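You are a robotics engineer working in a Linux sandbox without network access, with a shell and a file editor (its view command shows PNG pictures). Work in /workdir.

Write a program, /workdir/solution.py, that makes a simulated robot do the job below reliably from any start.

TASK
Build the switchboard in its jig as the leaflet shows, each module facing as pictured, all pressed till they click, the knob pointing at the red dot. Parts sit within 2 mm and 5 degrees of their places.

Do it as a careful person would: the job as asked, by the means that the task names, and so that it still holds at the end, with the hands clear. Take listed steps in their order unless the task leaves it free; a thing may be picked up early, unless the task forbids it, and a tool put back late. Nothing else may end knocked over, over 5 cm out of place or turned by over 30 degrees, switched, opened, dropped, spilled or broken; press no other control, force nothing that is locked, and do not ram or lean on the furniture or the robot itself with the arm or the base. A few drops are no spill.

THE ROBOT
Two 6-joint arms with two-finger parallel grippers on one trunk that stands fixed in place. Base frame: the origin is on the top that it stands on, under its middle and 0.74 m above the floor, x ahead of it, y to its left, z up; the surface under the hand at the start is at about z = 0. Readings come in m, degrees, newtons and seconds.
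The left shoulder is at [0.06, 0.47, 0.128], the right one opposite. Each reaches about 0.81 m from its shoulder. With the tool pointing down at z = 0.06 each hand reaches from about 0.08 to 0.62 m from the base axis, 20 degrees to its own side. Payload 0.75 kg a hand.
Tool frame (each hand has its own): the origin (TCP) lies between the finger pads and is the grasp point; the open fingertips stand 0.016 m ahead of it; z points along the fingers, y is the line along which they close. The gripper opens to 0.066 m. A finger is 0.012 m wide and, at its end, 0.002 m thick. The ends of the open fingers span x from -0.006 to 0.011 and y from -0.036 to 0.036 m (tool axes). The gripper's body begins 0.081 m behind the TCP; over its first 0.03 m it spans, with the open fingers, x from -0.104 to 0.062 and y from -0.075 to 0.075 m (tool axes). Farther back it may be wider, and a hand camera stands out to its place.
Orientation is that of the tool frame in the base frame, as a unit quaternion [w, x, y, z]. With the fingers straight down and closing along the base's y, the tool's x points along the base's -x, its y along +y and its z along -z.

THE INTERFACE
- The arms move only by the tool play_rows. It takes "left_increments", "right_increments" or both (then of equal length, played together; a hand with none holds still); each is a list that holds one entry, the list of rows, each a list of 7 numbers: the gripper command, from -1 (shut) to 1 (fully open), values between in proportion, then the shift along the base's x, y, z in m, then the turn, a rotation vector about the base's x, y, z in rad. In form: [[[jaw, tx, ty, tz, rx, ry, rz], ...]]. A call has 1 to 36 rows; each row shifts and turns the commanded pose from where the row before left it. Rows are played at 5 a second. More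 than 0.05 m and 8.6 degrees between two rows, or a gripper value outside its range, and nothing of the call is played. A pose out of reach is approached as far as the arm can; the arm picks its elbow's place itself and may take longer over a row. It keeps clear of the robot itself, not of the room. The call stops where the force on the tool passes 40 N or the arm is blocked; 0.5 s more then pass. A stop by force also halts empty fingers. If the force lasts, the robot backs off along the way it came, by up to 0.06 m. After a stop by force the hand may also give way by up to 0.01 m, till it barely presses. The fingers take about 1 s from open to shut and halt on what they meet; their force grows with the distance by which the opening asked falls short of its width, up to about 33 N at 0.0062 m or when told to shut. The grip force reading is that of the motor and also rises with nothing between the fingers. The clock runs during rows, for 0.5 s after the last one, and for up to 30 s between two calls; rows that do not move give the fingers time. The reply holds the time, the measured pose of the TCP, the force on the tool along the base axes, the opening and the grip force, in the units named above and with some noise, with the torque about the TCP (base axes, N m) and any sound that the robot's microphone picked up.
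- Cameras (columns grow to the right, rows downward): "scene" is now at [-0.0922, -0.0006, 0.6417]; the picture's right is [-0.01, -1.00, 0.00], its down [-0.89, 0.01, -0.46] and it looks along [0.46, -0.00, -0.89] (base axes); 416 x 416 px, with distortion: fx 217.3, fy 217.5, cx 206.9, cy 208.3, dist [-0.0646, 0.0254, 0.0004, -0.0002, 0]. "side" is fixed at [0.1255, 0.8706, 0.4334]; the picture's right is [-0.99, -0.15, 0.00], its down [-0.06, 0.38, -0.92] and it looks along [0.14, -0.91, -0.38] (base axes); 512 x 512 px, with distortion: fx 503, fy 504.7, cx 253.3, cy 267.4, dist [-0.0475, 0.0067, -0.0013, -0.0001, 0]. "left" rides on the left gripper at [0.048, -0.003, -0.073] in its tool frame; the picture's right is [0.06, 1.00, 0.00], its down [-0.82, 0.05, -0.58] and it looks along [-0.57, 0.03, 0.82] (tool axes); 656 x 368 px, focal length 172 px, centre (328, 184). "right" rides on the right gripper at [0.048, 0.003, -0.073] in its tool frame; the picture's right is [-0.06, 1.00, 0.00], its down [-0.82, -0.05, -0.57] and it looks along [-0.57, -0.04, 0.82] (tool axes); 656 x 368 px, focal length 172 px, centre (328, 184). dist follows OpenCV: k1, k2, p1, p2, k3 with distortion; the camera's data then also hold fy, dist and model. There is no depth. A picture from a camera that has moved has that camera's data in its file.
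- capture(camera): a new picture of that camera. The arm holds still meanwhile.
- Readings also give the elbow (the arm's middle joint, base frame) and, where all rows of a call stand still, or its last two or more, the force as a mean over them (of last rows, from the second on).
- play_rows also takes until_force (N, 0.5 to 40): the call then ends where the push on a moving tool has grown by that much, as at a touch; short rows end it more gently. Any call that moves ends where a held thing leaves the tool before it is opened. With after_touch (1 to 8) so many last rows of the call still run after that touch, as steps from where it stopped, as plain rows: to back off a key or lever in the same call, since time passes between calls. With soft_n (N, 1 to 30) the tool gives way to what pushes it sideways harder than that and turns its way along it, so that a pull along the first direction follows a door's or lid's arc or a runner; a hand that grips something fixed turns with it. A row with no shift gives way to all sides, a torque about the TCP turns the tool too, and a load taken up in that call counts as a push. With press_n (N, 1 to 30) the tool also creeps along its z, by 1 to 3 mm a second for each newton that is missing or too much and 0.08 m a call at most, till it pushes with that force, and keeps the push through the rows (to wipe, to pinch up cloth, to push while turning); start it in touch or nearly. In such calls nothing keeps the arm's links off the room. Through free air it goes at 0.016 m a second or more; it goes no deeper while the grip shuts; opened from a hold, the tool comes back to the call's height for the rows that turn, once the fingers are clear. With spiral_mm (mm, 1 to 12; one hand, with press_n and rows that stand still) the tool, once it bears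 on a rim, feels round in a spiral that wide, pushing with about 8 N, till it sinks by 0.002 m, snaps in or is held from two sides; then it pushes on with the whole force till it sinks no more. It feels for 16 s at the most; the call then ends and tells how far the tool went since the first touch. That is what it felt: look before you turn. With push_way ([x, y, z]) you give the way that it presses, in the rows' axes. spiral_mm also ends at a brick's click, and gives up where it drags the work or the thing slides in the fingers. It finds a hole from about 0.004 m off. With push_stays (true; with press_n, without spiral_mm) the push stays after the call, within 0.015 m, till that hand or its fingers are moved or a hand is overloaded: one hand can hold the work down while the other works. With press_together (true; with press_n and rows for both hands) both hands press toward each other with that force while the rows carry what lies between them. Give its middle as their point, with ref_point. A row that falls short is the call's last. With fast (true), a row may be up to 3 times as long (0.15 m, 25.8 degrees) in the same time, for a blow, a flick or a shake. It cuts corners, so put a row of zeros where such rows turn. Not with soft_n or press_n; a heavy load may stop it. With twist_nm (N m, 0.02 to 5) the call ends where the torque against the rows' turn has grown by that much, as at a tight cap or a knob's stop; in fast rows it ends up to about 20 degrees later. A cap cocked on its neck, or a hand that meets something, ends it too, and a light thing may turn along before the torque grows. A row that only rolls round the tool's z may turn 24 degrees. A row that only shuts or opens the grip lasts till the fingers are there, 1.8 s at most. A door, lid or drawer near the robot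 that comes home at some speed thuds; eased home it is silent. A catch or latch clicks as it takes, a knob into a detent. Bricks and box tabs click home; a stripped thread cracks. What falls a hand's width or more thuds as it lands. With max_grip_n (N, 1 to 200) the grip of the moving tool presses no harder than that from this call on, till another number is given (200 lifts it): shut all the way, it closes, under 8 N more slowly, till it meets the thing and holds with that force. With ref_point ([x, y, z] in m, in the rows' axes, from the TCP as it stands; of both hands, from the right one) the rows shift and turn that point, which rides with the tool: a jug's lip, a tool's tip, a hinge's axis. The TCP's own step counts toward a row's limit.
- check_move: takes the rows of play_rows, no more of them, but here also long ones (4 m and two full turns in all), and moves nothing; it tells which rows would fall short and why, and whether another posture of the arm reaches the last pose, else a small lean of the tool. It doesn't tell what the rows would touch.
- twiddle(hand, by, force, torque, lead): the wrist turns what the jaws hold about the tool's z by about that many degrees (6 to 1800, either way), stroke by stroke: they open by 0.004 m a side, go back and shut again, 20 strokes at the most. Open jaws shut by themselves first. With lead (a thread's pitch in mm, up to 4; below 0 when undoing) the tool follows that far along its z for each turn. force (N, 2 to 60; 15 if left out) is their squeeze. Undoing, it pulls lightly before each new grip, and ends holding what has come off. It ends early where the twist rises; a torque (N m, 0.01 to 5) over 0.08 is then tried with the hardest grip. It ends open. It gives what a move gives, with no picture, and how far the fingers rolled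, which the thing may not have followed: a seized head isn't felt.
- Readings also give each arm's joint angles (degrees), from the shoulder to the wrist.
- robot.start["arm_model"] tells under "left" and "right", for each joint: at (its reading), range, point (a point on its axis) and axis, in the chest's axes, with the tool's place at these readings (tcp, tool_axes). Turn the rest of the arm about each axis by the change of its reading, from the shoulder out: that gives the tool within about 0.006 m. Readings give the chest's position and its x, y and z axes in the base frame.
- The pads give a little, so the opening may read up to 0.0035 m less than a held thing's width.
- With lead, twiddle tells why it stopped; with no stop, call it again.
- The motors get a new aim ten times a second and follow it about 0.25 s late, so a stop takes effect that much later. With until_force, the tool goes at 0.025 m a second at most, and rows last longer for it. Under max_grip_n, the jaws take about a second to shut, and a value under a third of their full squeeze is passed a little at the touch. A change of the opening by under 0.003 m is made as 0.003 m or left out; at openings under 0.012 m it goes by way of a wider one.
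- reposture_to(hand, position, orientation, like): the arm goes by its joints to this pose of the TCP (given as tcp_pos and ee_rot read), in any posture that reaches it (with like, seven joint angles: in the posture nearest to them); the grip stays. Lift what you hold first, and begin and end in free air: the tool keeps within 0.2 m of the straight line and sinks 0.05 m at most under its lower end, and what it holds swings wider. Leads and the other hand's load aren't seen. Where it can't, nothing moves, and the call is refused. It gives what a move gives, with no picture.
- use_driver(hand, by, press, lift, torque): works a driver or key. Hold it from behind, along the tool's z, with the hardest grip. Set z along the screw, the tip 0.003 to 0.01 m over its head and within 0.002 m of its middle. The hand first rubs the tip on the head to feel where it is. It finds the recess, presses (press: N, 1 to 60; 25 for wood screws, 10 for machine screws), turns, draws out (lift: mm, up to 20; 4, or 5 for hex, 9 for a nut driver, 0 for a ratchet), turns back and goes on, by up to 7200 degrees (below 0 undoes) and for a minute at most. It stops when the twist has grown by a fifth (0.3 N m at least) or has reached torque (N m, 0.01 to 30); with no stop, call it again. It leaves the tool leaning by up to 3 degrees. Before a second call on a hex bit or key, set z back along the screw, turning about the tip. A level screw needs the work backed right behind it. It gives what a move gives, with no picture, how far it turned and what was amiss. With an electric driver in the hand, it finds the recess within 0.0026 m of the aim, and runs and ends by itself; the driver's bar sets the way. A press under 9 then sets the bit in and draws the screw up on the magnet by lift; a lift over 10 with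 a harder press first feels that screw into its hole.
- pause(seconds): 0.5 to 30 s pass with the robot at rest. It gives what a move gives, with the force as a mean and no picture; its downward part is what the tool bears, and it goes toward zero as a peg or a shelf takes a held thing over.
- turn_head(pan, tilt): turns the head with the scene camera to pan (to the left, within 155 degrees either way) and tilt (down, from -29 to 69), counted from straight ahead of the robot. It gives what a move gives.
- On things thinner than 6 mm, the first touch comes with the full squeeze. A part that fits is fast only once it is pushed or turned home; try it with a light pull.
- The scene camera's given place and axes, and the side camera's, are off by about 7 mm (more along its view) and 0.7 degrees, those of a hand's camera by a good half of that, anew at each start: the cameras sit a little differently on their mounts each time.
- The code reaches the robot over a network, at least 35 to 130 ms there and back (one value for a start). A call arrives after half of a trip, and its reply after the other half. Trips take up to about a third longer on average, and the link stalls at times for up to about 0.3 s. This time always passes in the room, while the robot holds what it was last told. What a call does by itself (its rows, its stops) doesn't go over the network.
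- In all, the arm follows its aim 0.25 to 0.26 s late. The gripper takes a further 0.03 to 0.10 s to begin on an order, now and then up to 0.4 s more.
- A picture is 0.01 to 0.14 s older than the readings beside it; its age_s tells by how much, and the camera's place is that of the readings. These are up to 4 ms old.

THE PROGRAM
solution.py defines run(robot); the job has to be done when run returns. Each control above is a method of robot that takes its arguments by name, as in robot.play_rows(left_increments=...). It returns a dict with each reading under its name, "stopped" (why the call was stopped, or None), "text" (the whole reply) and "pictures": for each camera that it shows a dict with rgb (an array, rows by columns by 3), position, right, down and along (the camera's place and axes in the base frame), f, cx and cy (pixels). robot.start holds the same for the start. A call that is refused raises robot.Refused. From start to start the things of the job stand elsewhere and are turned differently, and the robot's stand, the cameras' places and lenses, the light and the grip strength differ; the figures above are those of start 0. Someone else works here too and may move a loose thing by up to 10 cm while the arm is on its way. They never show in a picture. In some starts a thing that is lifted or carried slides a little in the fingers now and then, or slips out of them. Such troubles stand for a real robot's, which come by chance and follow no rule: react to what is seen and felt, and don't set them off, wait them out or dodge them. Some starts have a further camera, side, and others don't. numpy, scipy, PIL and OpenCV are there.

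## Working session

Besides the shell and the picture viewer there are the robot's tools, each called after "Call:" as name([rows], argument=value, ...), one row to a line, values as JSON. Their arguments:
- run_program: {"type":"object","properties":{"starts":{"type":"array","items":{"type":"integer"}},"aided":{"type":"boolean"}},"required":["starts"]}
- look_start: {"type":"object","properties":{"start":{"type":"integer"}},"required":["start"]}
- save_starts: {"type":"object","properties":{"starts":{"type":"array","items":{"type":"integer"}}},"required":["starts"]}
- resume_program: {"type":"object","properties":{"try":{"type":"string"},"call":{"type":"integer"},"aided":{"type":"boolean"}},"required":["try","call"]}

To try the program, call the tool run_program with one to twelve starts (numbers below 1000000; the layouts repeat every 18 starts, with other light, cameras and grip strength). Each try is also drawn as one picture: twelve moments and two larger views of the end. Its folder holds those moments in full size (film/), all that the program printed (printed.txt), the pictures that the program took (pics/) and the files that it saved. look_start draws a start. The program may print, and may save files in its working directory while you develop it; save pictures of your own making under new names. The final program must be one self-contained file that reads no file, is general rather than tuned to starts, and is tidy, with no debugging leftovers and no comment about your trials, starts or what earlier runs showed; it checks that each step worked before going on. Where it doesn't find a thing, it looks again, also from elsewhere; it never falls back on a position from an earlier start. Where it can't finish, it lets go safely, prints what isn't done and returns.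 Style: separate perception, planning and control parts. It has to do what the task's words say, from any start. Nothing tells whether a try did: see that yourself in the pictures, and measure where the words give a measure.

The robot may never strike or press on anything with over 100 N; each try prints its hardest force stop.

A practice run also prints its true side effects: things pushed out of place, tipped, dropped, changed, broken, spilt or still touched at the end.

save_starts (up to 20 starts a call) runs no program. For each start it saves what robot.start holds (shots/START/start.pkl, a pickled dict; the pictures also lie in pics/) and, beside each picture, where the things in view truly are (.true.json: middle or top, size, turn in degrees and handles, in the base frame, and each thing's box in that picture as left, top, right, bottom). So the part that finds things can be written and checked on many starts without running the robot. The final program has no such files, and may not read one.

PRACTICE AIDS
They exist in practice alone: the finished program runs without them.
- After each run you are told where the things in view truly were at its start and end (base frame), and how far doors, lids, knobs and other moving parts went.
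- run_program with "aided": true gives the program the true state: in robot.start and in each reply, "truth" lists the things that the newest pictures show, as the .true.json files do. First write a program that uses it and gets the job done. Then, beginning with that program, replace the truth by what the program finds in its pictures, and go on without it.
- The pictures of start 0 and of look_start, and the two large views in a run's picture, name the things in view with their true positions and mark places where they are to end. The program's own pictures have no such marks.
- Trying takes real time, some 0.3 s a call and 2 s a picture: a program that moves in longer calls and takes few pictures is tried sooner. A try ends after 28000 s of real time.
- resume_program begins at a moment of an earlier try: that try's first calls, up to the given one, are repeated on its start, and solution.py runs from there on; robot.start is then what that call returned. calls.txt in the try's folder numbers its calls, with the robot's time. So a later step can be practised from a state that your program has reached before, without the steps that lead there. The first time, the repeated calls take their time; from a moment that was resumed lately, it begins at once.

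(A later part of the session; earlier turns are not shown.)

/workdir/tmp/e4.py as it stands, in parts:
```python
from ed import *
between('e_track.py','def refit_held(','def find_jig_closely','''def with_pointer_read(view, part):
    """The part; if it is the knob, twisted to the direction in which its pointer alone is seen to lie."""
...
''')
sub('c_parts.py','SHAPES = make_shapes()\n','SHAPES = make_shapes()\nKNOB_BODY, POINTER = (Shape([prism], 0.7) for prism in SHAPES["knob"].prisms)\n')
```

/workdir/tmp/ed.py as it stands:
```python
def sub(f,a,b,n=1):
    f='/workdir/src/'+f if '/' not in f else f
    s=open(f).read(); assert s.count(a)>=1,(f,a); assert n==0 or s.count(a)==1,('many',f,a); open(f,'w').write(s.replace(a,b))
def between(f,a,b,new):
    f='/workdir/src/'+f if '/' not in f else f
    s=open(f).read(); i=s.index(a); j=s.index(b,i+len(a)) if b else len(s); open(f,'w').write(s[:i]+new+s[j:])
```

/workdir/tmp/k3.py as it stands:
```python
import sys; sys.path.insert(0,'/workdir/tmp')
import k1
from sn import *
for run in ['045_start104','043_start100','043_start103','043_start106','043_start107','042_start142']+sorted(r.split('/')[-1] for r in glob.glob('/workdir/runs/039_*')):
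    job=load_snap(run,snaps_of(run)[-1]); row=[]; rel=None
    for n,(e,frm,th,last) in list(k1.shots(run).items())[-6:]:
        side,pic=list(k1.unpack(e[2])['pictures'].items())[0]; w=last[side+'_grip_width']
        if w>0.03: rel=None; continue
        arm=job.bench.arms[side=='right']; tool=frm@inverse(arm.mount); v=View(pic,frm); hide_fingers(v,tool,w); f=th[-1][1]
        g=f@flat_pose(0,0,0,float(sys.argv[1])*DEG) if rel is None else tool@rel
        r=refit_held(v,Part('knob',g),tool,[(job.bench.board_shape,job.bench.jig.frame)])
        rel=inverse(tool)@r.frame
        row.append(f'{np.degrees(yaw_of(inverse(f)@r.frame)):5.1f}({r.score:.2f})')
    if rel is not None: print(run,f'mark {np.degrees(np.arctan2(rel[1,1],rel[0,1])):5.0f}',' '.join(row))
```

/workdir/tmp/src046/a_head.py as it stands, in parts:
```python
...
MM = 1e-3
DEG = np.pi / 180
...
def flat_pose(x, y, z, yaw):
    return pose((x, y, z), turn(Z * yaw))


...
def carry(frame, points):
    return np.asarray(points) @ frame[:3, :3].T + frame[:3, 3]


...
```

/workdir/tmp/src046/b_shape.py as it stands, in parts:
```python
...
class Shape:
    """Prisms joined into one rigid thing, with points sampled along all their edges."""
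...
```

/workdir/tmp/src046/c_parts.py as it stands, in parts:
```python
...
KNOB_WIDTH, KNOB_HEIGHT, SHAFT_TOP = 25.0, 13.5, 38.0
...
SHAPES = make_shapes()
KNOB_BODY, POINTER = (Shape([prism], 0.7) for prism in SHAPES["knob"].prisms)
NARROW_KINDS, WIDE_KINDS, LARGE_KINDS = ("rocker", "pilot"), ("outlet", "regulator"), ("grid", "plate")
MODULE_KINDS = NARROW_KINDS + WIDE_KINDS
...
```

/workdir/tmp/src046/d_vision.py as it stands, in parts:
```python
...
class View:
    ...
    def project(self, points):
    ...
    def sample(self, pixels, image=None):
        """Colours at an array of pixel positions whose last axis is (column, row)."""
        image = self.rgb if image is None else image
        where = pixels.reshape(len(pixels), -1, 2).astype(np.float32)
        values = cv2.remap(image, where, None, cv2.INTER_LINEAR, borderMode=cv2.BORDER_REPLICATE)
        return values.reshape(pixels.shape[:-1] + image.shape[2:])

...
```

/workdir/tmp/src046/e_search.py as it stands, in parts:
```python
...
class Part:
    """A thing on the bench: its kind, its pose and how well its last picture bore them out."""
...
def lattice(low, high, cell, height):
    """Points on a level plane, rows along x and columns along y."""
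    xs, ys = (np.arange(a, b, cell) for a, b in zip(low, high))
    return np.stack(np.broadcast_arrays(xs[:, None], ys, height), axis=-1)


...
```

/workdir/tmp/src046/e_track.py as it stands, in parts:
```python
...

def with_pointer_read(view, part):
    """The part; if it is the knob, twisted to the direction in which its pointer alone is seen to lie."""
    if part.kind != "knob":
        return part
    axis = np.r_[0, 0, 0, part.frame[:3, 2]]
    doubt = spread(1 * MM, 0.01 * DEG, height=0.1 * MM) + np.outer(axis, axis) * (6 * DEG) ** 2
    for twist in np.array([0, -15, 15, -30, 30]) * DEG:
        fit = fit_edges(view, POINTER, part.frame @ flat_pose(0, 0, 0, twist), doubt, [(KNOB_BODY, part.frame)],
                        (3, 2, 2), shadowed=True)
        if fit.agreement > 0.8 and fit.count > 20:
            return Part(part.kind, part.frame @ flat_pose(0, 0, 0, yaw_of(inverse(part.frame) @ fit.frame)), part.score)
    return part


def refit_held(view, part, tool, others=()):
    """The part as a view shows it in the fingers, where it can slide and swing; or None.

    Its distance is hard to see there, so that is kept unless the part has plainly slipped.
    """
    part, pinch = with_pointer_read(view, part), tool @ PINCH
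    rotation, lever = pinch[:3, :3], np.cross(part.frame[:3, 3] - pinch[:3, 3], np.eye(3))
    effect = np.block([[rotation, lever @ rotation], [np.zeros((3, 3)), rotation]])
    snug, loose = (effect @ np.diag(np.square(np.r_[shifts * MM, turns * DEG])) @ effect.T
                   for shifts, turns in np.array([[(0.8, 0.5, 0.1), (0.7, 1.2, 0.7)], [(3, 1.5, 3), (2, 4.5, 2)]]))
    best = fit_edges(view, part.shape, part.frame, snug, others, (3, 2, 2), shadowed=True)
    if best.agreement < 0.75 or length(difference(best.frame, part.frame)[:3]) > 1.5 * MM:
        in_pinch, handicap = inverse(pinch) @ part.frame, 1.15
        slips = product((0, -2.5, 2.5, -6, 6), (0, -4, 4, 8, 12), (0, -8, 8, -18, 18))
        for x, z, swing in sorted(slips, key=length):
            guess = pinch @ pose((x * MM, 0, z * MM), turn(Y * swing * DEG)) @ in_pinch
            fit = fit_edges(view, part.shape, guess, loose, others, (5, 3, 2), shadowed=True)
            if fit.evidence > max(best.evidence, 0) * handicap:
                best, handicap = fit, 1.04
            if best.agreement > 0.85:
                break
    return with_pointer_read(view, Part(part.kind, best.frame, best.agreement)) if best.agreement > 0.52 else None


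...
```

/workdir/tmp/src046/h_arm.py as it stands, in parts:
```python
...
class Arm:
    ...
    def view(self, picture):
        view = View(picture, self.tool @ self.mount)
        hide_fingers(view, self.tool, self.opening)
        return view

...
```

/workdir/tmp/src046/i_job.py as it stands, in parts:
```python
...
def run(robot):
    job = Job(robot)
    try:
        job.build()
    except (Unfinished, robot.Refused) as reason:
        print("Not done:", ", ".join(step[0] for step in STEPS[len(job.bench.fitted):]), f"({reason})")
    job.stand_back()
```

View /workdir/tmp/a.png

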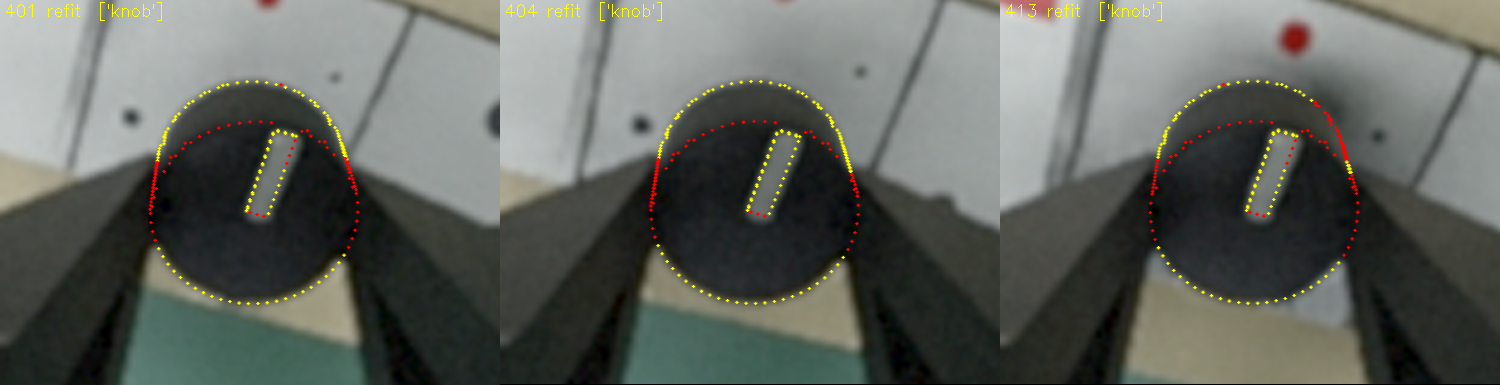

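```bash
cd /workdir/tmp && cat > e5.py <<'EOF'
from ed import *
between('e_track.py','def with_pointer_read(','def refit_held','''def with_pointer_read(view, part):
    """The part; if it is the knob, twisted to the direction in which the middle line of its pointer is seen to run."""
    if part.kind != "knob":
        return part
    strip = lattice((-3.5 * MM, 2.5 * MM), (3.6 * MM, 10.1 * MM), 0.25 * MM, KNOB_HEIGHT * MM)
    frames = [part.frame @ flat_pose(0, 0, 0, twist * DEG) for twist in range(-40, 41, 4)]
    strips = [view.sample(view.project(carry(frame, strip))).mean(axis=2) for frame in frames]
    best = int(np.argmax([brightness[10:-10].mean() for brightness in strips]))
    darkest, brightest = strips[best].min(axis=0), strips[best].max(axis=0)
    mark = np.maximum(strips[best] - (darkest + brightest) / 2, 1e-6)
    along, middles = strip[0, :, 1], np.average(strip[..., 0], weights=mark, axis=0)
    line = np.polyfit(along, middles, 1)
    if np.std(middles - np.polyval(line, along)) > 0.15 * MM or np.mean(brightest - darkest) < 12:
        return part
    return Part(part.kind, frames[best] @ flat_pose(0, 0, 0, -np.arctan(line[0])), part.score)


''')
sub('c_parts.py','KNOB_BODY, POINTER = (Shape([prism], 0.7) for prism in SHAPES["knob"].prisms)\n','')
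sub('/workdir/tmp/k3.py',"sorted(r.split('/')[-1] for r in glob.glob('/workdir/runs/039_*'))","sorted(r.split('/')[-1] for r in glob.glob('/workdir/runs/046_*'))")
sub('/workdir/tmp/k3.py',"print(run,f'mark","print(run,T.get(run[-3:]),f'mark")
sub('/workdir/tmp/k3.py',"from sn import *","from sn import *\nT={'104':2,'100':2,'103':-4,'106':0,'107':0,'142':0,'149':-3,'150':1,'151':0,'152':1,'153':0,'154':0,'155':-1,'156':-1,'157':1,'158':1,'159':0,'160':-1}")
EOF
python3 e5.py; python3 k3.py 0 & python3 k3.py 22 > o1.txt; wait; cat o1.txt | cut -c1-60
```

```text
045_start104 2 mark    30   2.5(0.93)   2.5(0.99)   1.9(0.99)   2.3(0.98)
043_start100 2 mark    77   2.9(0.96)   4.4(0.95)   3.5(0.96)   2.7(0.97)
043_start103 -4 mark  -122  -2.8(0.97)  -3.9(0.97)  -4.1(0.97)  -3.6(0.95)
043_start106 0 mark   179   0.4(0.98)   0.8(0.96)   0.8(0.98)   0.5(0.98)   0.7(0.98)   0.5(0.99)
043_start107 0 mark     1  -0.8(0.89)  -0.3(0.87)  -0.0(0.93)  -1.0(0.90)   0.2(0.90)  -0.3(0.88)
042_start142 0 mark  -178  -2.2(0.96)  -1.4(0.92)  -1.1(0.95)  -1.1(0.98)  -1.2(0.97)  -0.9(0.98)
046_start149 -3 mark    17  -1.2(0.83)  -2.3(0.97)  -1.4(0.97)  -3.1(0.82)
046_start150 1 mark   149   0.1(0.95)   0.4(0.95)   0.3(0.97)   0.6(0.96)
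046_start151 0 mark     0   0.3(0.99)  -0.4(0.96)  -0.2(0.97)  -0.1(0.95)
046_start152 1 mark     0  -0.1(0.98)  -0.2(0.97)  -0.1(0.96)  -0.0(0.95)  -0.3(0.97)  -0.2(0.97)
046_start153 0 mark    32  -0.3(0.96)  -0.1(0.87)  -0.0(0.89)  -0.1(0.92)
046_start154 0 mark  -148  -1.5(1.00)   0.1(0.99)   0.2(0.97)   0.6(0.98)   0.1(0.97)   0.4(0.98)
046_start155 -1 mark  -180  -1.3(0.90)  -0.7(0.99)  -1.4(0.96)  -0.6(0.95)   0.1(0.93)  -1.0(0.94)
046_start156 -1 mark  -151   0.1(0.99)  -0.7(0.97)  -0.2(0.99)  -0.1(1.00)
046_start157 1 mark   -15  -1.1(0.93)   0.6(0.96)   0.3(0.96)   0.4(0.91)
046_start158 1 mark    32  -0.3(0.97)  -0.1(0.94)  -0.0(0.97)  -0.4(0.97)  -0.3(0.99)  -0.2(0.97)
046_start159 0 mark   -31   0.3(0.97)  -0.1(0.81)   0.1(0.84)   0.2(0.76)
046_start160 -1 mark  -163  -0.6(0.99)  -0.3(0.96)  -0.8(0.99)  -0.7(0.96)
045_start104 2 mark    30   2.5(0.93)   2.4(0.99)   1.9(0.99
043_start100 2 mark    77   2.8(0.97)   4.4(0.95)   3.4(0.96
043_start103 -4 mark  -122  -2.8(0.97)  -3.9(0.98)  -4.1(0.9
043_start106 0 mark   179   0.4(0.98)   0.8(0.96)   0.8(0.98
043_start107 0 mark     1  -0.8(0.89)  -0.3(0.87)  -0.0(0.92
042_start142 0 mark  -178  -2.2(0.96)  -1.4(0.92)  -1.1(0.95
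046_start149 -3 mark    17  -1.2(0.82)  -2.4(0.97)  -1.4(0.9
046_start150 1 mark   149   0.1(0.95)   0.4(0.95)   0.3(0.97
046_start151 0 mark     0   0.4(0.99)  -0.4(0.96)  -0.2(0.97
046_start152 1 mark     0  -0.1(0.98)  -0.2(0.97)  -0.1(0.96
046_start153 0 mark    32  -0.3(0.97)  -0.1(0.87)  -0.0(0.89
046_start154 0 mark  -149  -1.5(1.00)   0.1(0.99)   0.3(0.97
046_start155 -1 mark  -180  -1.3(0.89)  -0.7(0.99)  -1.4(0.9
046_start156 -1 mark  -151   0.1(0.99)  -0.7(0.97)  -0.2(0.9
046_start157 1 mark   -15  -1.1(0.93)   0.6(0.96)   0.3(0.96
046_start158 1 mark    32  -0.3(0.97)  -0.1(0.94)  -0.0(0.97
046_start159 0 mark   -31   0.3(0.97)  -0.1(0.81)   0.1(0.84
046_start160 -1 mark  -163  -0.6(0.99)  -0.3(0.96)  -0.8(0.9
```

```bash
cd /workdir; ls; wc -l src/*; cat b.sh; cat build.py
```

```text
b.sh
build.py
d3
d5
d5_0
d5_4
d5_9
pics
runs
shots
solution.py
src
start0
tmp
x.sh
    87 src/a_head.py
   145 src/b_shape.py
   112 src/c_parts.py
   216 src/d_vision.py
   279 src/e_search.py
    85 src/e_track.py
   113 src/f_chain.py
   525 src/g1_planning.py
   103 src/g2_bench.py
   165 src/h_arm.py
   542 src/i_job.py
  2372 total
#!/bin/bash
# b.sh [run call [experiment.py]] : development build; with arguments, for resume_program from a snapshot
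cd /workdir
if [ -n "$1" ]; then echo "REPLAY=('$1',$2)" > tmp/replay.py; else echo "REPLAY=None" > tmp/replay.py; fi
python3 build.py tmp/rec.py tmp/replay.py tmp/dev.py $3 && python3 -c "import ast;ast.parse(open('solution.py').read())"
import sys,glob
# build.py [extra files...]  -> solution.py
names=sorted(glob.glob('/workdir/src/*.py'))+sys.argv[1:]
open('/workdir/solution.py','w').write('\n\n'.join(open(n).read() for n in names))
```

```bash
cd /workdir; cat src/i_job.py
```

```text
# ======================================================================================
# Control: taking the hands about the bench
# ======================================================================================

class Driver:
    """Moves one arm at a time along clear routes, the other one parked."""

    def __init__(self, bench):
        self.bench = bench

    def travel(self, arm, goal, opening=None):
        for other in self.bench.arms:
            if other is not arm:
                self.park(other)
        self._drive(arm, goal, arm.jaw if opening is None else opening)

    def park(self, arm):
        if not arm.parked:
            self._drive(arm, pose(arm.chain.shoulder * (1, 1, 0) + (0.25, 0, 0.26), DOWN), arm.jaw)
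            arm.parked = True

    def back_off(self, arm, way, distance):
        arm.go(shifted(arm.tool, way * distance), stride=12 * MM)

    def _drive(self, arm, goal, opening):
        load = part_balls(arm.part.shape, inverse(arm.grasp.tool)) if arm.part else None
        path = self.bench.room(arm, arm.part).route(goal, max(opening, arm.opening), load)
        if path is None:
            raise Mishap("no clear way")
        arm.jaw, arm.parked = opening, False
        arm.follow_joints(path, rest=1)


# ======================================================================================
# Control: looking for things
# ======================================================================================

HEAD_POSES = ((0, 62), (-25, 55), (25, 55), (0, 48), (0, 69))
TIME_ALLOWED = 3000.0


class Scout:
    """Takes pictures and keeps the bench's knowledge up to date with them."""

    def __init__(self, robot, bench, driver):
        self.robot, self.bench, self.driver = robot, bench, driver
        self.examined = []

    def check_time(self):
        if max(arm.clock for arm in self.bench.arms) > TIME_ALLOWED:
            raise Unfinished("the job has taken too long")

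    def find_jig(self):
        for head in HEAD_POSES:
            view = self._scene(*head)
            jig = find_large(view, "jig", (0.28, 0, 0), 0.35)
            leaflet = find_leaflet(view, jig.frame) if jig else None
            if leaflet is not None:
                self.bench.set_jig(jig, leaflet)
                self.bench.places = self._take_in(view).table_places(0.03)
                return
        raise Unfinished("the jig and its leaflet were not found")

    def calibrate(self, arm):
        """Learns how the arm and its camera differ from their readings, by views of the jig."""
        jig, best_mount = self.bench.jig, 0.0
        for tool in calibration_poses(self.bench.room(arm), jig.frame):
            self.driver.travel(arm, tool, FULL_OPENING)
            picture = arm.capture()
            if not arm.model.sightings and best_mount < 0.9:
                mount, agreement = find_mount(picture, arm.stated_mount, arm.opening)
                if agreement > best_mount:
                    arm.mount, best_mount = mount, agreement
                if best_mount < 0.7:
                    continue
            view = arm.view(picture)
            fit = find_jig_closely(view, jig.frame, rough=len(arm.model.sightings) < 2)
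            if fit.agreement > 0.7:
                doubt = np.linalg.inv(fit.information + np.linalg.inv(spread(0.05, 20 * DEG))) + spread(0.6 * MM, 0.25 * DEG)
                arm.model.learn(arm.joints, inverse(arm.tool) @ fit.frame, jig.frame, doubt)

    def take_stock(self):
        """Looks closely at the specks, as long as they may be parts that are missing."""
        while self._inspect_next(self.bench.missing(), 0.2):
            pass

    def find(self, kind):
        """The loose parts of a kind, nearest first. While one is missing, it is searched for."""
        searches, self.examined = self._searches(), []
        while kind in self.bench.missing() and (self._inspect_next({kind}, 0.1) or next(searches, False)):
            pass
        parts = [part for part in self.bench.loose if part.kind == kind]
        if not parts:
            raise Unfinished(f"the {kind} was not found")
        return sorted(parts, key=lambda part: length(part.middle - self.bench.jig.middle))

    def track(self, arm, part, reach):
        """Looks at a part before the hand. Tells whether it is much as it was thought to be."""
        view, others, on_board = arm.look(), self.bench.solids(part), self.bench.on_board(part)
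        doubt = spread(4 * MM + reach / 2, (4 if on_board else 1.5) * DEG, 6 * DEG, 5 * MM)
        seen = refit(view, Part(part.kind, part.frame if on_board else settled(part.frame)), doubt, reach, others)
        if seen and seen.score < 0.85 and part.kind in LARGE_KINDS:  # It may have been moved along its length.
            found = recognise(view, [part.kind], part.middle * (1, 1, 0), 0.13, others)
            found = found and refit(view, found, doubt, 0, others)
            seen = found if found and found.score > seen.score + 0.05 else seen
        if seen is None:
            self.bench.forget(part)
            raise Mishap(f"the {part.kind} is not where it was")
        change = difference(seen.frame, part.frame)
        leeway = 0.35 if on_board else 1.0
        as_thought = seen.kind == part.kind and max(length(change[:3]) / (15 * MM), length(change[3:]) / (12 * DEG)) < leeway
        part.kind, part.frame = seen.kind, seen.frame
        return as_thought

    def check_hold(self, arm, view, others):
        """Measures how the part sits in the fingers."""
        part = arm.part
        part.frame = arm.tool @ inverse(arm.grasp.tool)
        seen = refit_held(view, part, arm.tool, others) if arm.has_hold else None
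        if seen is None:
            arm.grasp = Grasp(arm.grasp.tool, arm.grasp.width, arm.grasp.opening, rough=True)
            raise Mishap(f"the {part.kind} is not in the fingers as it should be")
        part.frame = seen.frame
        arm.grasp = grasp_as_held(part.kind, inverse(part.frame) @ arm.tool)

    def sight(self, arm, board, insist=True):
        """Looks at the board and at any held part. Gives the board's pose as this picture has it."""
        view = arm.look()
        if arm.part:
            self.check_hold(arm, view, [(self.bench.board_shape, board)])
        return self._fit_board(view, board, arm.part, insist)

    def sight_laid(self, arm, part, board):
        """Measures how a part lies on the board."""
        view = arm.look()
        board = self._fit_board(view, board, None)
        as_seen = board @ inverse(self.bench.jig.frame)
        seen = refit(view, Part(part.kind, as_seen @ part.frame), spread(1 * MM, 1.5 * DEG, height=4 * MM), 7 * MM,
                     [(self.bench.board_shape, board)])
        if seen is None:
            self.bench.forget(part)
            raise Mishap(f"the {part.kind} is not seen on the board")
        part.kind, part.frame = seen.kind, inverse(as_seen) @ seen.frame

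    def _fit_board(self, view, board, held, insist=True):
        """The board's pose in a view. If it is not seen clearly, that is a mishap or else the old pose stands."""
        as_seen = board @ inverse(self.bench.jig.frame)
        others = [part.solid if part is held else (part.shape, as_seen @ part.frame)
                  for part in self.bench.loose if part is held or self.bench.on_board(part)]
        shape, doubt = self.bench.board_shape, spread(4 * MM, 1 * DEG)
        fit = fit_edges(view, shape, board, doubt, others, (9, 6, 4, 2))
        if fit.agreement > 0.5 or fit_edges(view, shape, fit.frame, doubt, others, (2,), shadowed=True).agreement > 0.75:
            return fit.frame
        if insist:
            raise Mishap("the board is not seen clearly")
        return board

    def _scene(self, pan, tilt):
        for arm in self.bench.arms:
            self.driver.park(arm)
        self.robot.turn_head(pan=pan, tilt=tilt)
        return View(self.robot.capture(camera="scene")["pictures"]["scene"])

    def _take_in(self, view):
        """Notes the large parts and the specks in a view of the whole table."""
        for kind in sorted(self.bench.missing() & set(LARGE_KINDS)):
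            part = find_large(view, kind, (0.25, 0, 0), 0.55)
            self.bench.loose += [part] if part else []
        top = TopView(view, self.bench.cover())
        self.bench.specks, self.examined = [speck for speck in self.bench.specks if speck.score > 1], []
        self._note_specks(top)
        return top

    def _note_specks(self, top):
        """Adds the specks that are neither known parts, nor examined, nor noted more clearly already."""
        settled_places = self.examined + [part.middle for part in self.bench.loose if part.shape.radius < SMALL]
        for kinds, specks in ((MODULE_KINDS, top.light_specks()), (("knob",), top.dark_specks())):
            for score, place in specks:
                twins = [speck for speck in self.bench.specks if speck.kinds == kinds and length(speck.middle - place) < 0.035]
                if all(length((other - place)[:2]) > 0.028 for other in settled_places) and all(
                        twin.score < score for twin in twins):
                    self.bench.specks = [speck for speck in self.bench.specks if speck not in twins]
                    self.bench.specks.append(Speck(place, kinds, min(score, 1.0)))

    def _searches(self):
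        """Ever wider ways of turning up specks."""
        for head in HEAD_POSES[:3]:
            self._take_in(self._scene(*head))
            yield True
        for x in (-0.06, 0.06):
            self.bench.specks.append(Speck(carry(self.bench.jig.frame, x * X), tuple(self.bench.missing()), 0.15, MODULE_TOP * MM))
            yield True
        for part in [part for part in self.bench.loose if part.kind in MODULE_KINDS]:
            self.bench.forget(part)
        yield True
        spots = []
        for place in sorted(self.bench.places, key=lambda place: length(place - self.bench.jig.middle)):
            spots += [place] if all(length(place - spot) > 0.14 for spot in spots) else []
        for spot in spots:
            self.bench.specks.append(Speck(spot, tuple(self.bench.missing()), 0.15))
            yield True

    def _inspect_next(self, kinds, least_score):
        """Looks at the likeliest speck that may be of these kinds. Tells whether there was one."""
        specks = [speck for speck in self.bench.specks if kinds & set(speck.kinds) and speck.score > least_score]
        if not specks:
            return False
        self.check_time()
        active = [arm.tool[:3, 3] for arm in self.bench.arms if not arm.parked] or [self.bench.jig.middle]
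        speck = max(specks, key=lambda speck: min(speck.score, 0.4) + (speck.score > 1) - 0.3 * length(speck.middle - active[0]))
        look = look_pose([self.bench.room(arm) for arm in self.bench.arms], speck.middle + speck.height * Z)
        try:
            if look is not None:
                with suppress(Shortfall):
                    self.driver.travel(*look, FULL_OPENING)
        finally:
            self.bench.specks.remove(speck)
            self.examined.append(speck.middle)
        if look is not None:
            view = look[0].look()
            self._examine(view, speck)
            if speck.height:
                self._examine_board(view, speck)
        return True

    def _examine(self, view, speck):
        """Recognises what lies at and round a speck in a hand camera's view."""
        for kind in sorted(self.bench.missing() & set(speck.kinds) & set(LARGE_KINDS)):
            part = recognise(view, [kind], speck.middle, 0.13, self.bench.solids())
            if part and not self.bench.on_board(part, -5 * MM):
                self.bench.loose.append(part)
        low, high = speck.middle[:2] - 0.2, speck.middle[:2] + 0.2
        top = TopView(view, self.bench.cover(), low, high)
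        for kinds, found in ((MODULE_KINDS, top.light_specks()), (("knob",), top.dark_specks())):
            for _, place in sorted(found, key=lambda each: -each[0]):
                taken = any(part.hull.distance(place + 0.01 * Z) < 5 * MM for part in self.bench.loose)
                if length(place - speck.middle) < 0.06 and not taken and self.bench.missing() & set(kinds):
                    part = recognise(view, kinds, place, 0.02, self.bench.solids())
                    if part and (shows_whole(view, part) or length((part.middle - speck.middle)[:2]) < 0.02):
                        self.bench.add_loose(part, shows_face(view, part))
                    elif part:
                        self.bench.specks.append(Speck(part.middle, kinds, 2.0))
        self._note_specks(TopView(view, self.bench.cover(), low, high))

    def _examine_board(self, view, speck):
        """Recognises a missing part that has fallen on or against the board, near a speck."""
        for kind in sorted(self.bench.missing() & set(speck.kinds)):
            part = recognise_fallen(view, kind, speck.middle, 0.1, self.bench.solids())
            if part and not self.bench.on_board(part, 10 * MM):
                self.bench.specks.append(Speck(part.middle, speck.kinds, 2.0))
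            elif part and (part.kind in self.bench.missing() or not shows_face(view, part)):
                self.bench.add_loose(part, shows_face(view, part))
                board = self._fit_board(view, self.bench.jig.frame, None, insist=False)
                part.frame = self.bench.jig.frame @ inverse(board) @ part.frame


# ======================================================================================
# Control: handling the parts
# ======================================================================================

HARDEST_PUSH, HARDEST_READING = 30.0, 29.0


class Fitter:
    """Picks parts up, puts them down, and seats them."""

    def __init__(self, bench, driver, scout):
        self.bench, self.driver, self.scout = bench, driver, scout

    def pick(self, part, arm, grasp):
        """Takes the part, unless it turns out to lie otherwise than the grasp was planned for."""
        self.driver.travel(arm, part.frame @ grasp.tool @ pose(-STANDOFF * Z), grasp.opening)
        if not self.scout.track(arm, part, 21 * MM):
            return
        arm.go(part.frame @ grasp.tool @ pose(-22 * MM * Z), stride=12 * MM, rest=1)
        if not self.scout.track(arm, part, 7 * MM):
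            self.driver.back_off(arm, -arm.tool[:3, 2], STANDOFF / 2)
            return
        arm.go(part.frame @ grasp.tool, stride=4 * MM, rest=1)
        arm.set_jaw(0)
        if abs(arm.opening - grasp.width) > 5 * MM and not (grasp.rough and arm.opening > grasp.width):
            arm.set_jaw(grasp.opening)
            raise Mishap(f"the fingers missed the {part.kind}")
        arm.part, arm.grasp = part, grasp.as_taken(inverse(part.frame) @ arm.tool)
        arm.go(self.bench.room(arm).raised(arm.tool, LIFT), stride=10 * MM, rest=1)
        if not grasp.rough:
            self.scout.check_hold(arm, arm.look(), self.bench.solids(part))

    def slide(self, part, arm, tool, shift):
        """Draws a part along the table under the shut fingertips, unless it turns out to lie otherwise."""
        room, middle = self.bench.room(arm), part.middle
        self.driver.travel(arm, room.raised(tool, LIFT), NEARLY_SHUT)
        if not self.scout.track(arm, part, 21 * MM):
            return
        tool = shifted(tool, part.middle - middle)
        arm.go(shifted(tool, 6 * MM * Z), stride=7 * MM, rest=1)
        bearing = self._lower(arm, 1.5 * MM)
        arm.follow(straight_path(bearing, shifted(bearing, shift), 4 * MM), rest=1, free=False)
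        part.frame = shifted(part.frame, shift)
        arm.go(room.raised(arm.tool, LIFT), stride=10 * MM, rest=1)
        self.scout.track(arm, part, 21 * MM)

    def put_down(self, arm, frame):
        """Lowers the held part at a resting pose until the table bears it, and lets go."""
        part = arm.part
        self.driver.travel(arm, self.bench.room(arm).raised(frame @ arm.grasp.tool, LIFT))
        if not arm.has_hold:
            raise Mishap(f"the {part.kind} has left the fingers")
        arm.go(shifted(frame @ arm.grasp.tool, 10 * MM * Z), stride=7 * MM)
        self._lower(arm, 3 * MM)
        part.frame = settled(arm.tool @ inverse(arm.grasp.tool))
        if arm.grasp.rough:
            self.bench.forget(part)
        arm.follow([arm.tool], free=False)
        self._let_go(arm, arm.grasp.opening)
        self.driver.back_off(arm, -arm.tool[:3, 2], STANDOFF)

    def seat(self, arm, seat):
        """Leads the held part into its seat and pushes it home, as far as the fingers can go with it."""
        part, board = arm.part, self.bench.jig.frame
        in_board = inverse(board) @ seat
        self.driver.travel(arm, self.bench.room(arm).raised(seat @ arm.grasp.tool, CARRYING_HEIGHT - seat[2, 3]))
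        board = self._enter(arm, in_board, board)
        if part.kind != "plate":
            self._push(arm, board @ in_board @ arm.grasp.tool, 3 if part.kind == "grid" else HARDEST_PUSH)
        part.frame = seat
        if part.kind == "plate":  # The inner finger has little room until it is clear above the modules.
            self._let_go(arm, arm.opening + 4 * MM)
            self.driver.back_off(arm, Z, 7 * MM)
        self._let_go(arm, arm.opening + 10 * MM)
        self.driver.back_off(arm, Z, LIFT)
        if part.kind == "grid" or self.bench.clicks_owed() > 0:
            self.scout.sight_laid(arm, part, board)

    def secure(self, part, seat):
        """Makes sure that a part that lies in its seat is home, and that all parts before it still are."""
        earlier = self.bench.fitted[1:] if any(arm.pops for arm in self.bench.arms) else []
        earlier.sort(key=lambda other: length(other.middle - part.middle), reverse=part.kind == "plate")
        for others, owed in ((earlier, 1), ([part, part] + earlier, 0)):
            for other in others:
                if self.bench.clicks_owed() > owed:
                    arm = self._press(other.kind, seat if other is part else other.frame)
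        if self.bench.clicks_owed() > 0:
            self.scout.sight_laid(arm, part, self.bench.jig.frame)
            raise Mishap(f"the {part.kind} does not click home")
        self.bench.add_fitted(part, seat)

    def _enter(self, arm, in_board, board):
        """Tries until the held part is well into its seat. Gives the board's pose as last seen."""
        part, entry = arm.part, ENTRIES[arm.part.kind]
        board = self._sight_held(arm, board)
        _, way = entry.best_way(self.bench.room(arm, part, at_board=True), board @ in_board, arm.grasp)
        for offset in entry.aim_offsets:
            aimed = in_board @ shifted(way, offset)
            for _ in range(3):
                arm.go(board @ aimed[0] @ arm.grasp.tool, stride=8 * MM)
                arm.go(board @ aimed[1] @ arm.grasp.tool, stride=4 * MM, rest=1)
                board = self._sight_held(arm, board)
                if length(difference(board @ aimed[1], part.frame)[:3]) < 4 * MM:
                    break
            tools = aimed @ arm.grasp.tool
            if part.kind == "plate":  # Any lower, the inner fingertip could wedge itself in beside a module.
                tools = kept_above(tools, (MODULE_TOP - 0.5) * MM)
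            tools = board @ tools
            if part.kind == "knob":
                for tool in tools[2:]:
                    arm.nudge(tool)
            else:
                for tool in tools[2:Entry.FREE_KEYS]:
                    arm.go(tool, stride=2.5 * MM)
                with suppress(Shortfall):
                    arm.follow(tools[Entry.FREE_KEYS:], rest=1, free=False)
            board = self._sight_held(arm, board, insist=False)
            if entry.has_entered(inverse(board @ in_board) @ part.frame):
                return board
            arm.go(shifted(arm.tool, (way[1] - way[-1])[2, 3] * Z), stride=4 * MM)
        raise Mishap(f"the {part.kind} does not enter its seat")

    def _sight_held(self, arm, board, insist=True):
        """Looks at the held part and the board, and makes sure that the hold will still do."""
        kind, before = arm.part.kind, arm.grasp.tool
        board = self.scout.sight(arm, board, insist)
        if not arm.grasp.seat_turns or length(difference(arm.grasp.tool, before)[3:]) > 30 * DEG:
            raise Mishap(f"the {kind} is not held fit for seating")
        return board

    @staticmethod
    def _lower(arm, step):
        """Lowers the tool in up to nine steps, until something holds it back. Gives the pose that it was sent to."""
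        sent = arm.tool
        for _ in range(9):
            sent = shifted(sent, -step * Z)
            arm.follow([shifted(sent, step / 2 * Z), sent], free=False)
            if arm.tool[2, 3] > sent[2, 3] + 2.2 * MM:
                break
        return sent

    @staticmethod
    def _push(arm, home, hardest, rolling=0.0):
        """Takes the tool down to its home pose and bears down ever harder, until a click or a force limit.

        At each step it rolls by so much for each N m on it, which makes both fingertips bear alike.
        """
        clicks, unloaded = arm.clicks, arm.torque
        try:
            if arm.tool[2, 3] > home[2, 3] + 3 * MM:
                arm.go(shifted(home, 1 * MM * Z), stride=2.5 * MM, free=False)
            for force in np.arange(3, hardest + 1, 3):
                if arm.clicks > clicks or arm.force[2] > HARDEST_READING:
                    break
                roll = rolling * (arm.torque - unloaded) @ home[:3, 0]
                home = home @ PINCH @ pose(rotation=spin(0, roll)) @ inverse(PINCH)
                arm.bear(home, [force - 1.5, force])
        except Mishap:
            if arm.tool[2, 3] > home[2, 3] + 4 * MM:
                raise

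    def _press(self, kind, seat):
        """Presses the part in a seat with the fingertips. Gives the arm that did it."""
        press = press_pose([self.bench.room(arm, at_board=True) for arm in self.bench.arms], kind, seat)
        if press is None:
            raise Mishap(f"the {kind} cannot be reached")
        arm, home, opening = press
        self.driver.travel(arm, self.bench.room(arm).raised(home, LIFT), opening)
        arm.go(shifted(home, 24 * MM * Z), stride=8 * MM, rest=2)
        home = self.scout.sight(arm, self.bench.jig.frame) @ inverse(self.bench.jig.frame) @ home
        arm.go(shifted(home, 10 * MM * Z), stride=5 * MM)
        self._push(arm, home, HARDEST_PUSH, 1.5 * DEG * opening / FULL_OPENING)
        self.driver.back_off(arm, Z, LIFT)
        return arm

    @staticmethod
    def _let_go(arm, opening):
        arm.part, arm.grasp = None, None
        arm.set_jaw(opening)


# ======================================================================================
# The job
# ======================================================================================

MOST_MOVES, MOST_MISHAPS = 12, 8


class Job:
    def __init__(self, robot):
        self.bench = Bench([Arm(robot, side) for side in ("left", "right")])
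        self.driver = Driver(self.bench)
        self.scout = Scout(robot, self.bench, self.driver)
        self.fitter = Fitter(self.bench, self.driver, self.scout)

    def build(self):
        self._persist(self.scout.find_jig)
        for arm in self.bench.arms:
            self._persist(self.scout.calibrate, arm)
        self._persist(self.scout.take_stock)
        for kind, x, z in STEPS:
            self._persist(self._fit, kind, self.bench.jig.frame @ pose((x * MM, 0, z * MM)))

    def stand_back(self):
        """Puts down what is still held and takes both hands clear."""
        for arm in self.bench.arms:
            with suppress(Unfinished):
                self._persist(lambda: arm.part and self._set_aside(arm), tries=3)
            with suppress(Unfinished):
                self._persist(self.driver.park, arm, tries=3)

    def _persist(self, action, *arguments, tries=MOST_MISHAPS):
        """Carries an action out, beginning it again after each mishap."""
        for _ in range(tries):
            try:
                return action(*arguments)
            except Mishap as mishap:
                print("Mishap:", mishap)
                with suppress(Mishap):
                    self._recover()
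        raise Unfinished("too many mishaps")

    def _fit(self, kind, seat):
        """Makes moves until one more part is fitted."""
        count = len(self.bench.fitted)
        for _ in range(MOST_MOVES):
            self.scout.check_time()
            self._move(kind, seat)
            if len(self.bench.fitted) > count:
                return
        raise Mishap(f"the {kind} is not getting to its seat")

    def _move(self, kind, seat):
        """Takes a held part to its seat or to a place on the way, or secures one in its seat, or picks one up."""
        for arm in self.bench.arms:
            if arm.part:
                wanted = arm.part.kind == kind and not arm.grasp.rough
                target = MovePlanner(self.bench, arm.part, seat).destination(arm, arm.grasp) if wanted else None
                if target is None:
                    return self._set_aside(arm)
                if np.allclose(target[:3, 3], seat[:3, 3]):
                    return self.fitter.seat(arm, target)
                return self.fitter.put_down(arm, target)
        for part, turn_angle in product(self.bench.loose, SEAT_TURNS.get(kind, (0,))):
            if part.kind == kind and lies_in(part, seat @ flat_pose(0, 0, 0, turn_angle)):
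                return self.fitter.secure(part, seat @ flat_pose(0, 0, 0, turn_angle))
        return self._fetch(kind, seat)

    def _fetch(self, kind, seat):
        """Picks up a part of a kind, first of all one on the board, or else moves one to where it can be picked up."""
        parts = self.scout.find(kind)
        planners = [MovePlanner(self.bench, part, seat) for part in list(filter(self.bench.on_board, parts)) or parts]
        for plan, act in ((MovePlanner.first_grasp, self.fitter.pick), (MovePlanner.slide, self.fitter.slide),
                          (MovePlanner.rough_grasp, self.fitter.pick)):
            for planner in planners:
                if move := plan(planner):
                    return act(planner.part, *move)
        for planner in planners:
            self.bench.forget(planner.part)
        self.scout.take_stock()
        raise Mishap(f"the {kind} cannot be taken as it lies")

    def _set_aside(self, arm):
        target = MovePlanner(self.bench, arm.part, self.bench.jig.frame).resting_pose(arm, arm.grasp)
        if target is None:
            raise Unfinished(f"there is no place for the {arm.part.kind}")
        self.fitter.put_down(arm, target)

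    def _recover(self):
        """Notes a part that has left the fingers, and gets the working hand up and clear."""
        for arm in self.bench.arms:
            if arm.part and not arm.has_hold:
                arm.part.frame = arm.tool @ inverse(arm.grasp.tool)
                self.bench.forget(arm.part, stray=40 * MM)
                arm.part, arm.grasp = None, None
            if not arm.parked and arm.tool[2, 3] < 0.11:
                arm.go(self.bench.room(arm).raised(arm.tool, min(0.12 - arm.tool[2, 3], 0.07)), stride=10 * MM)


def run(robot):
    job = Job(robot)
    try:
        job.build()
    except (Unfinished, robot.Refused) as reason:
        print("Not done:", ", ".join(step[0] for step in STEPS[len(job.bench.fitted):]), f"({reason})")
    job.stand_back()
```

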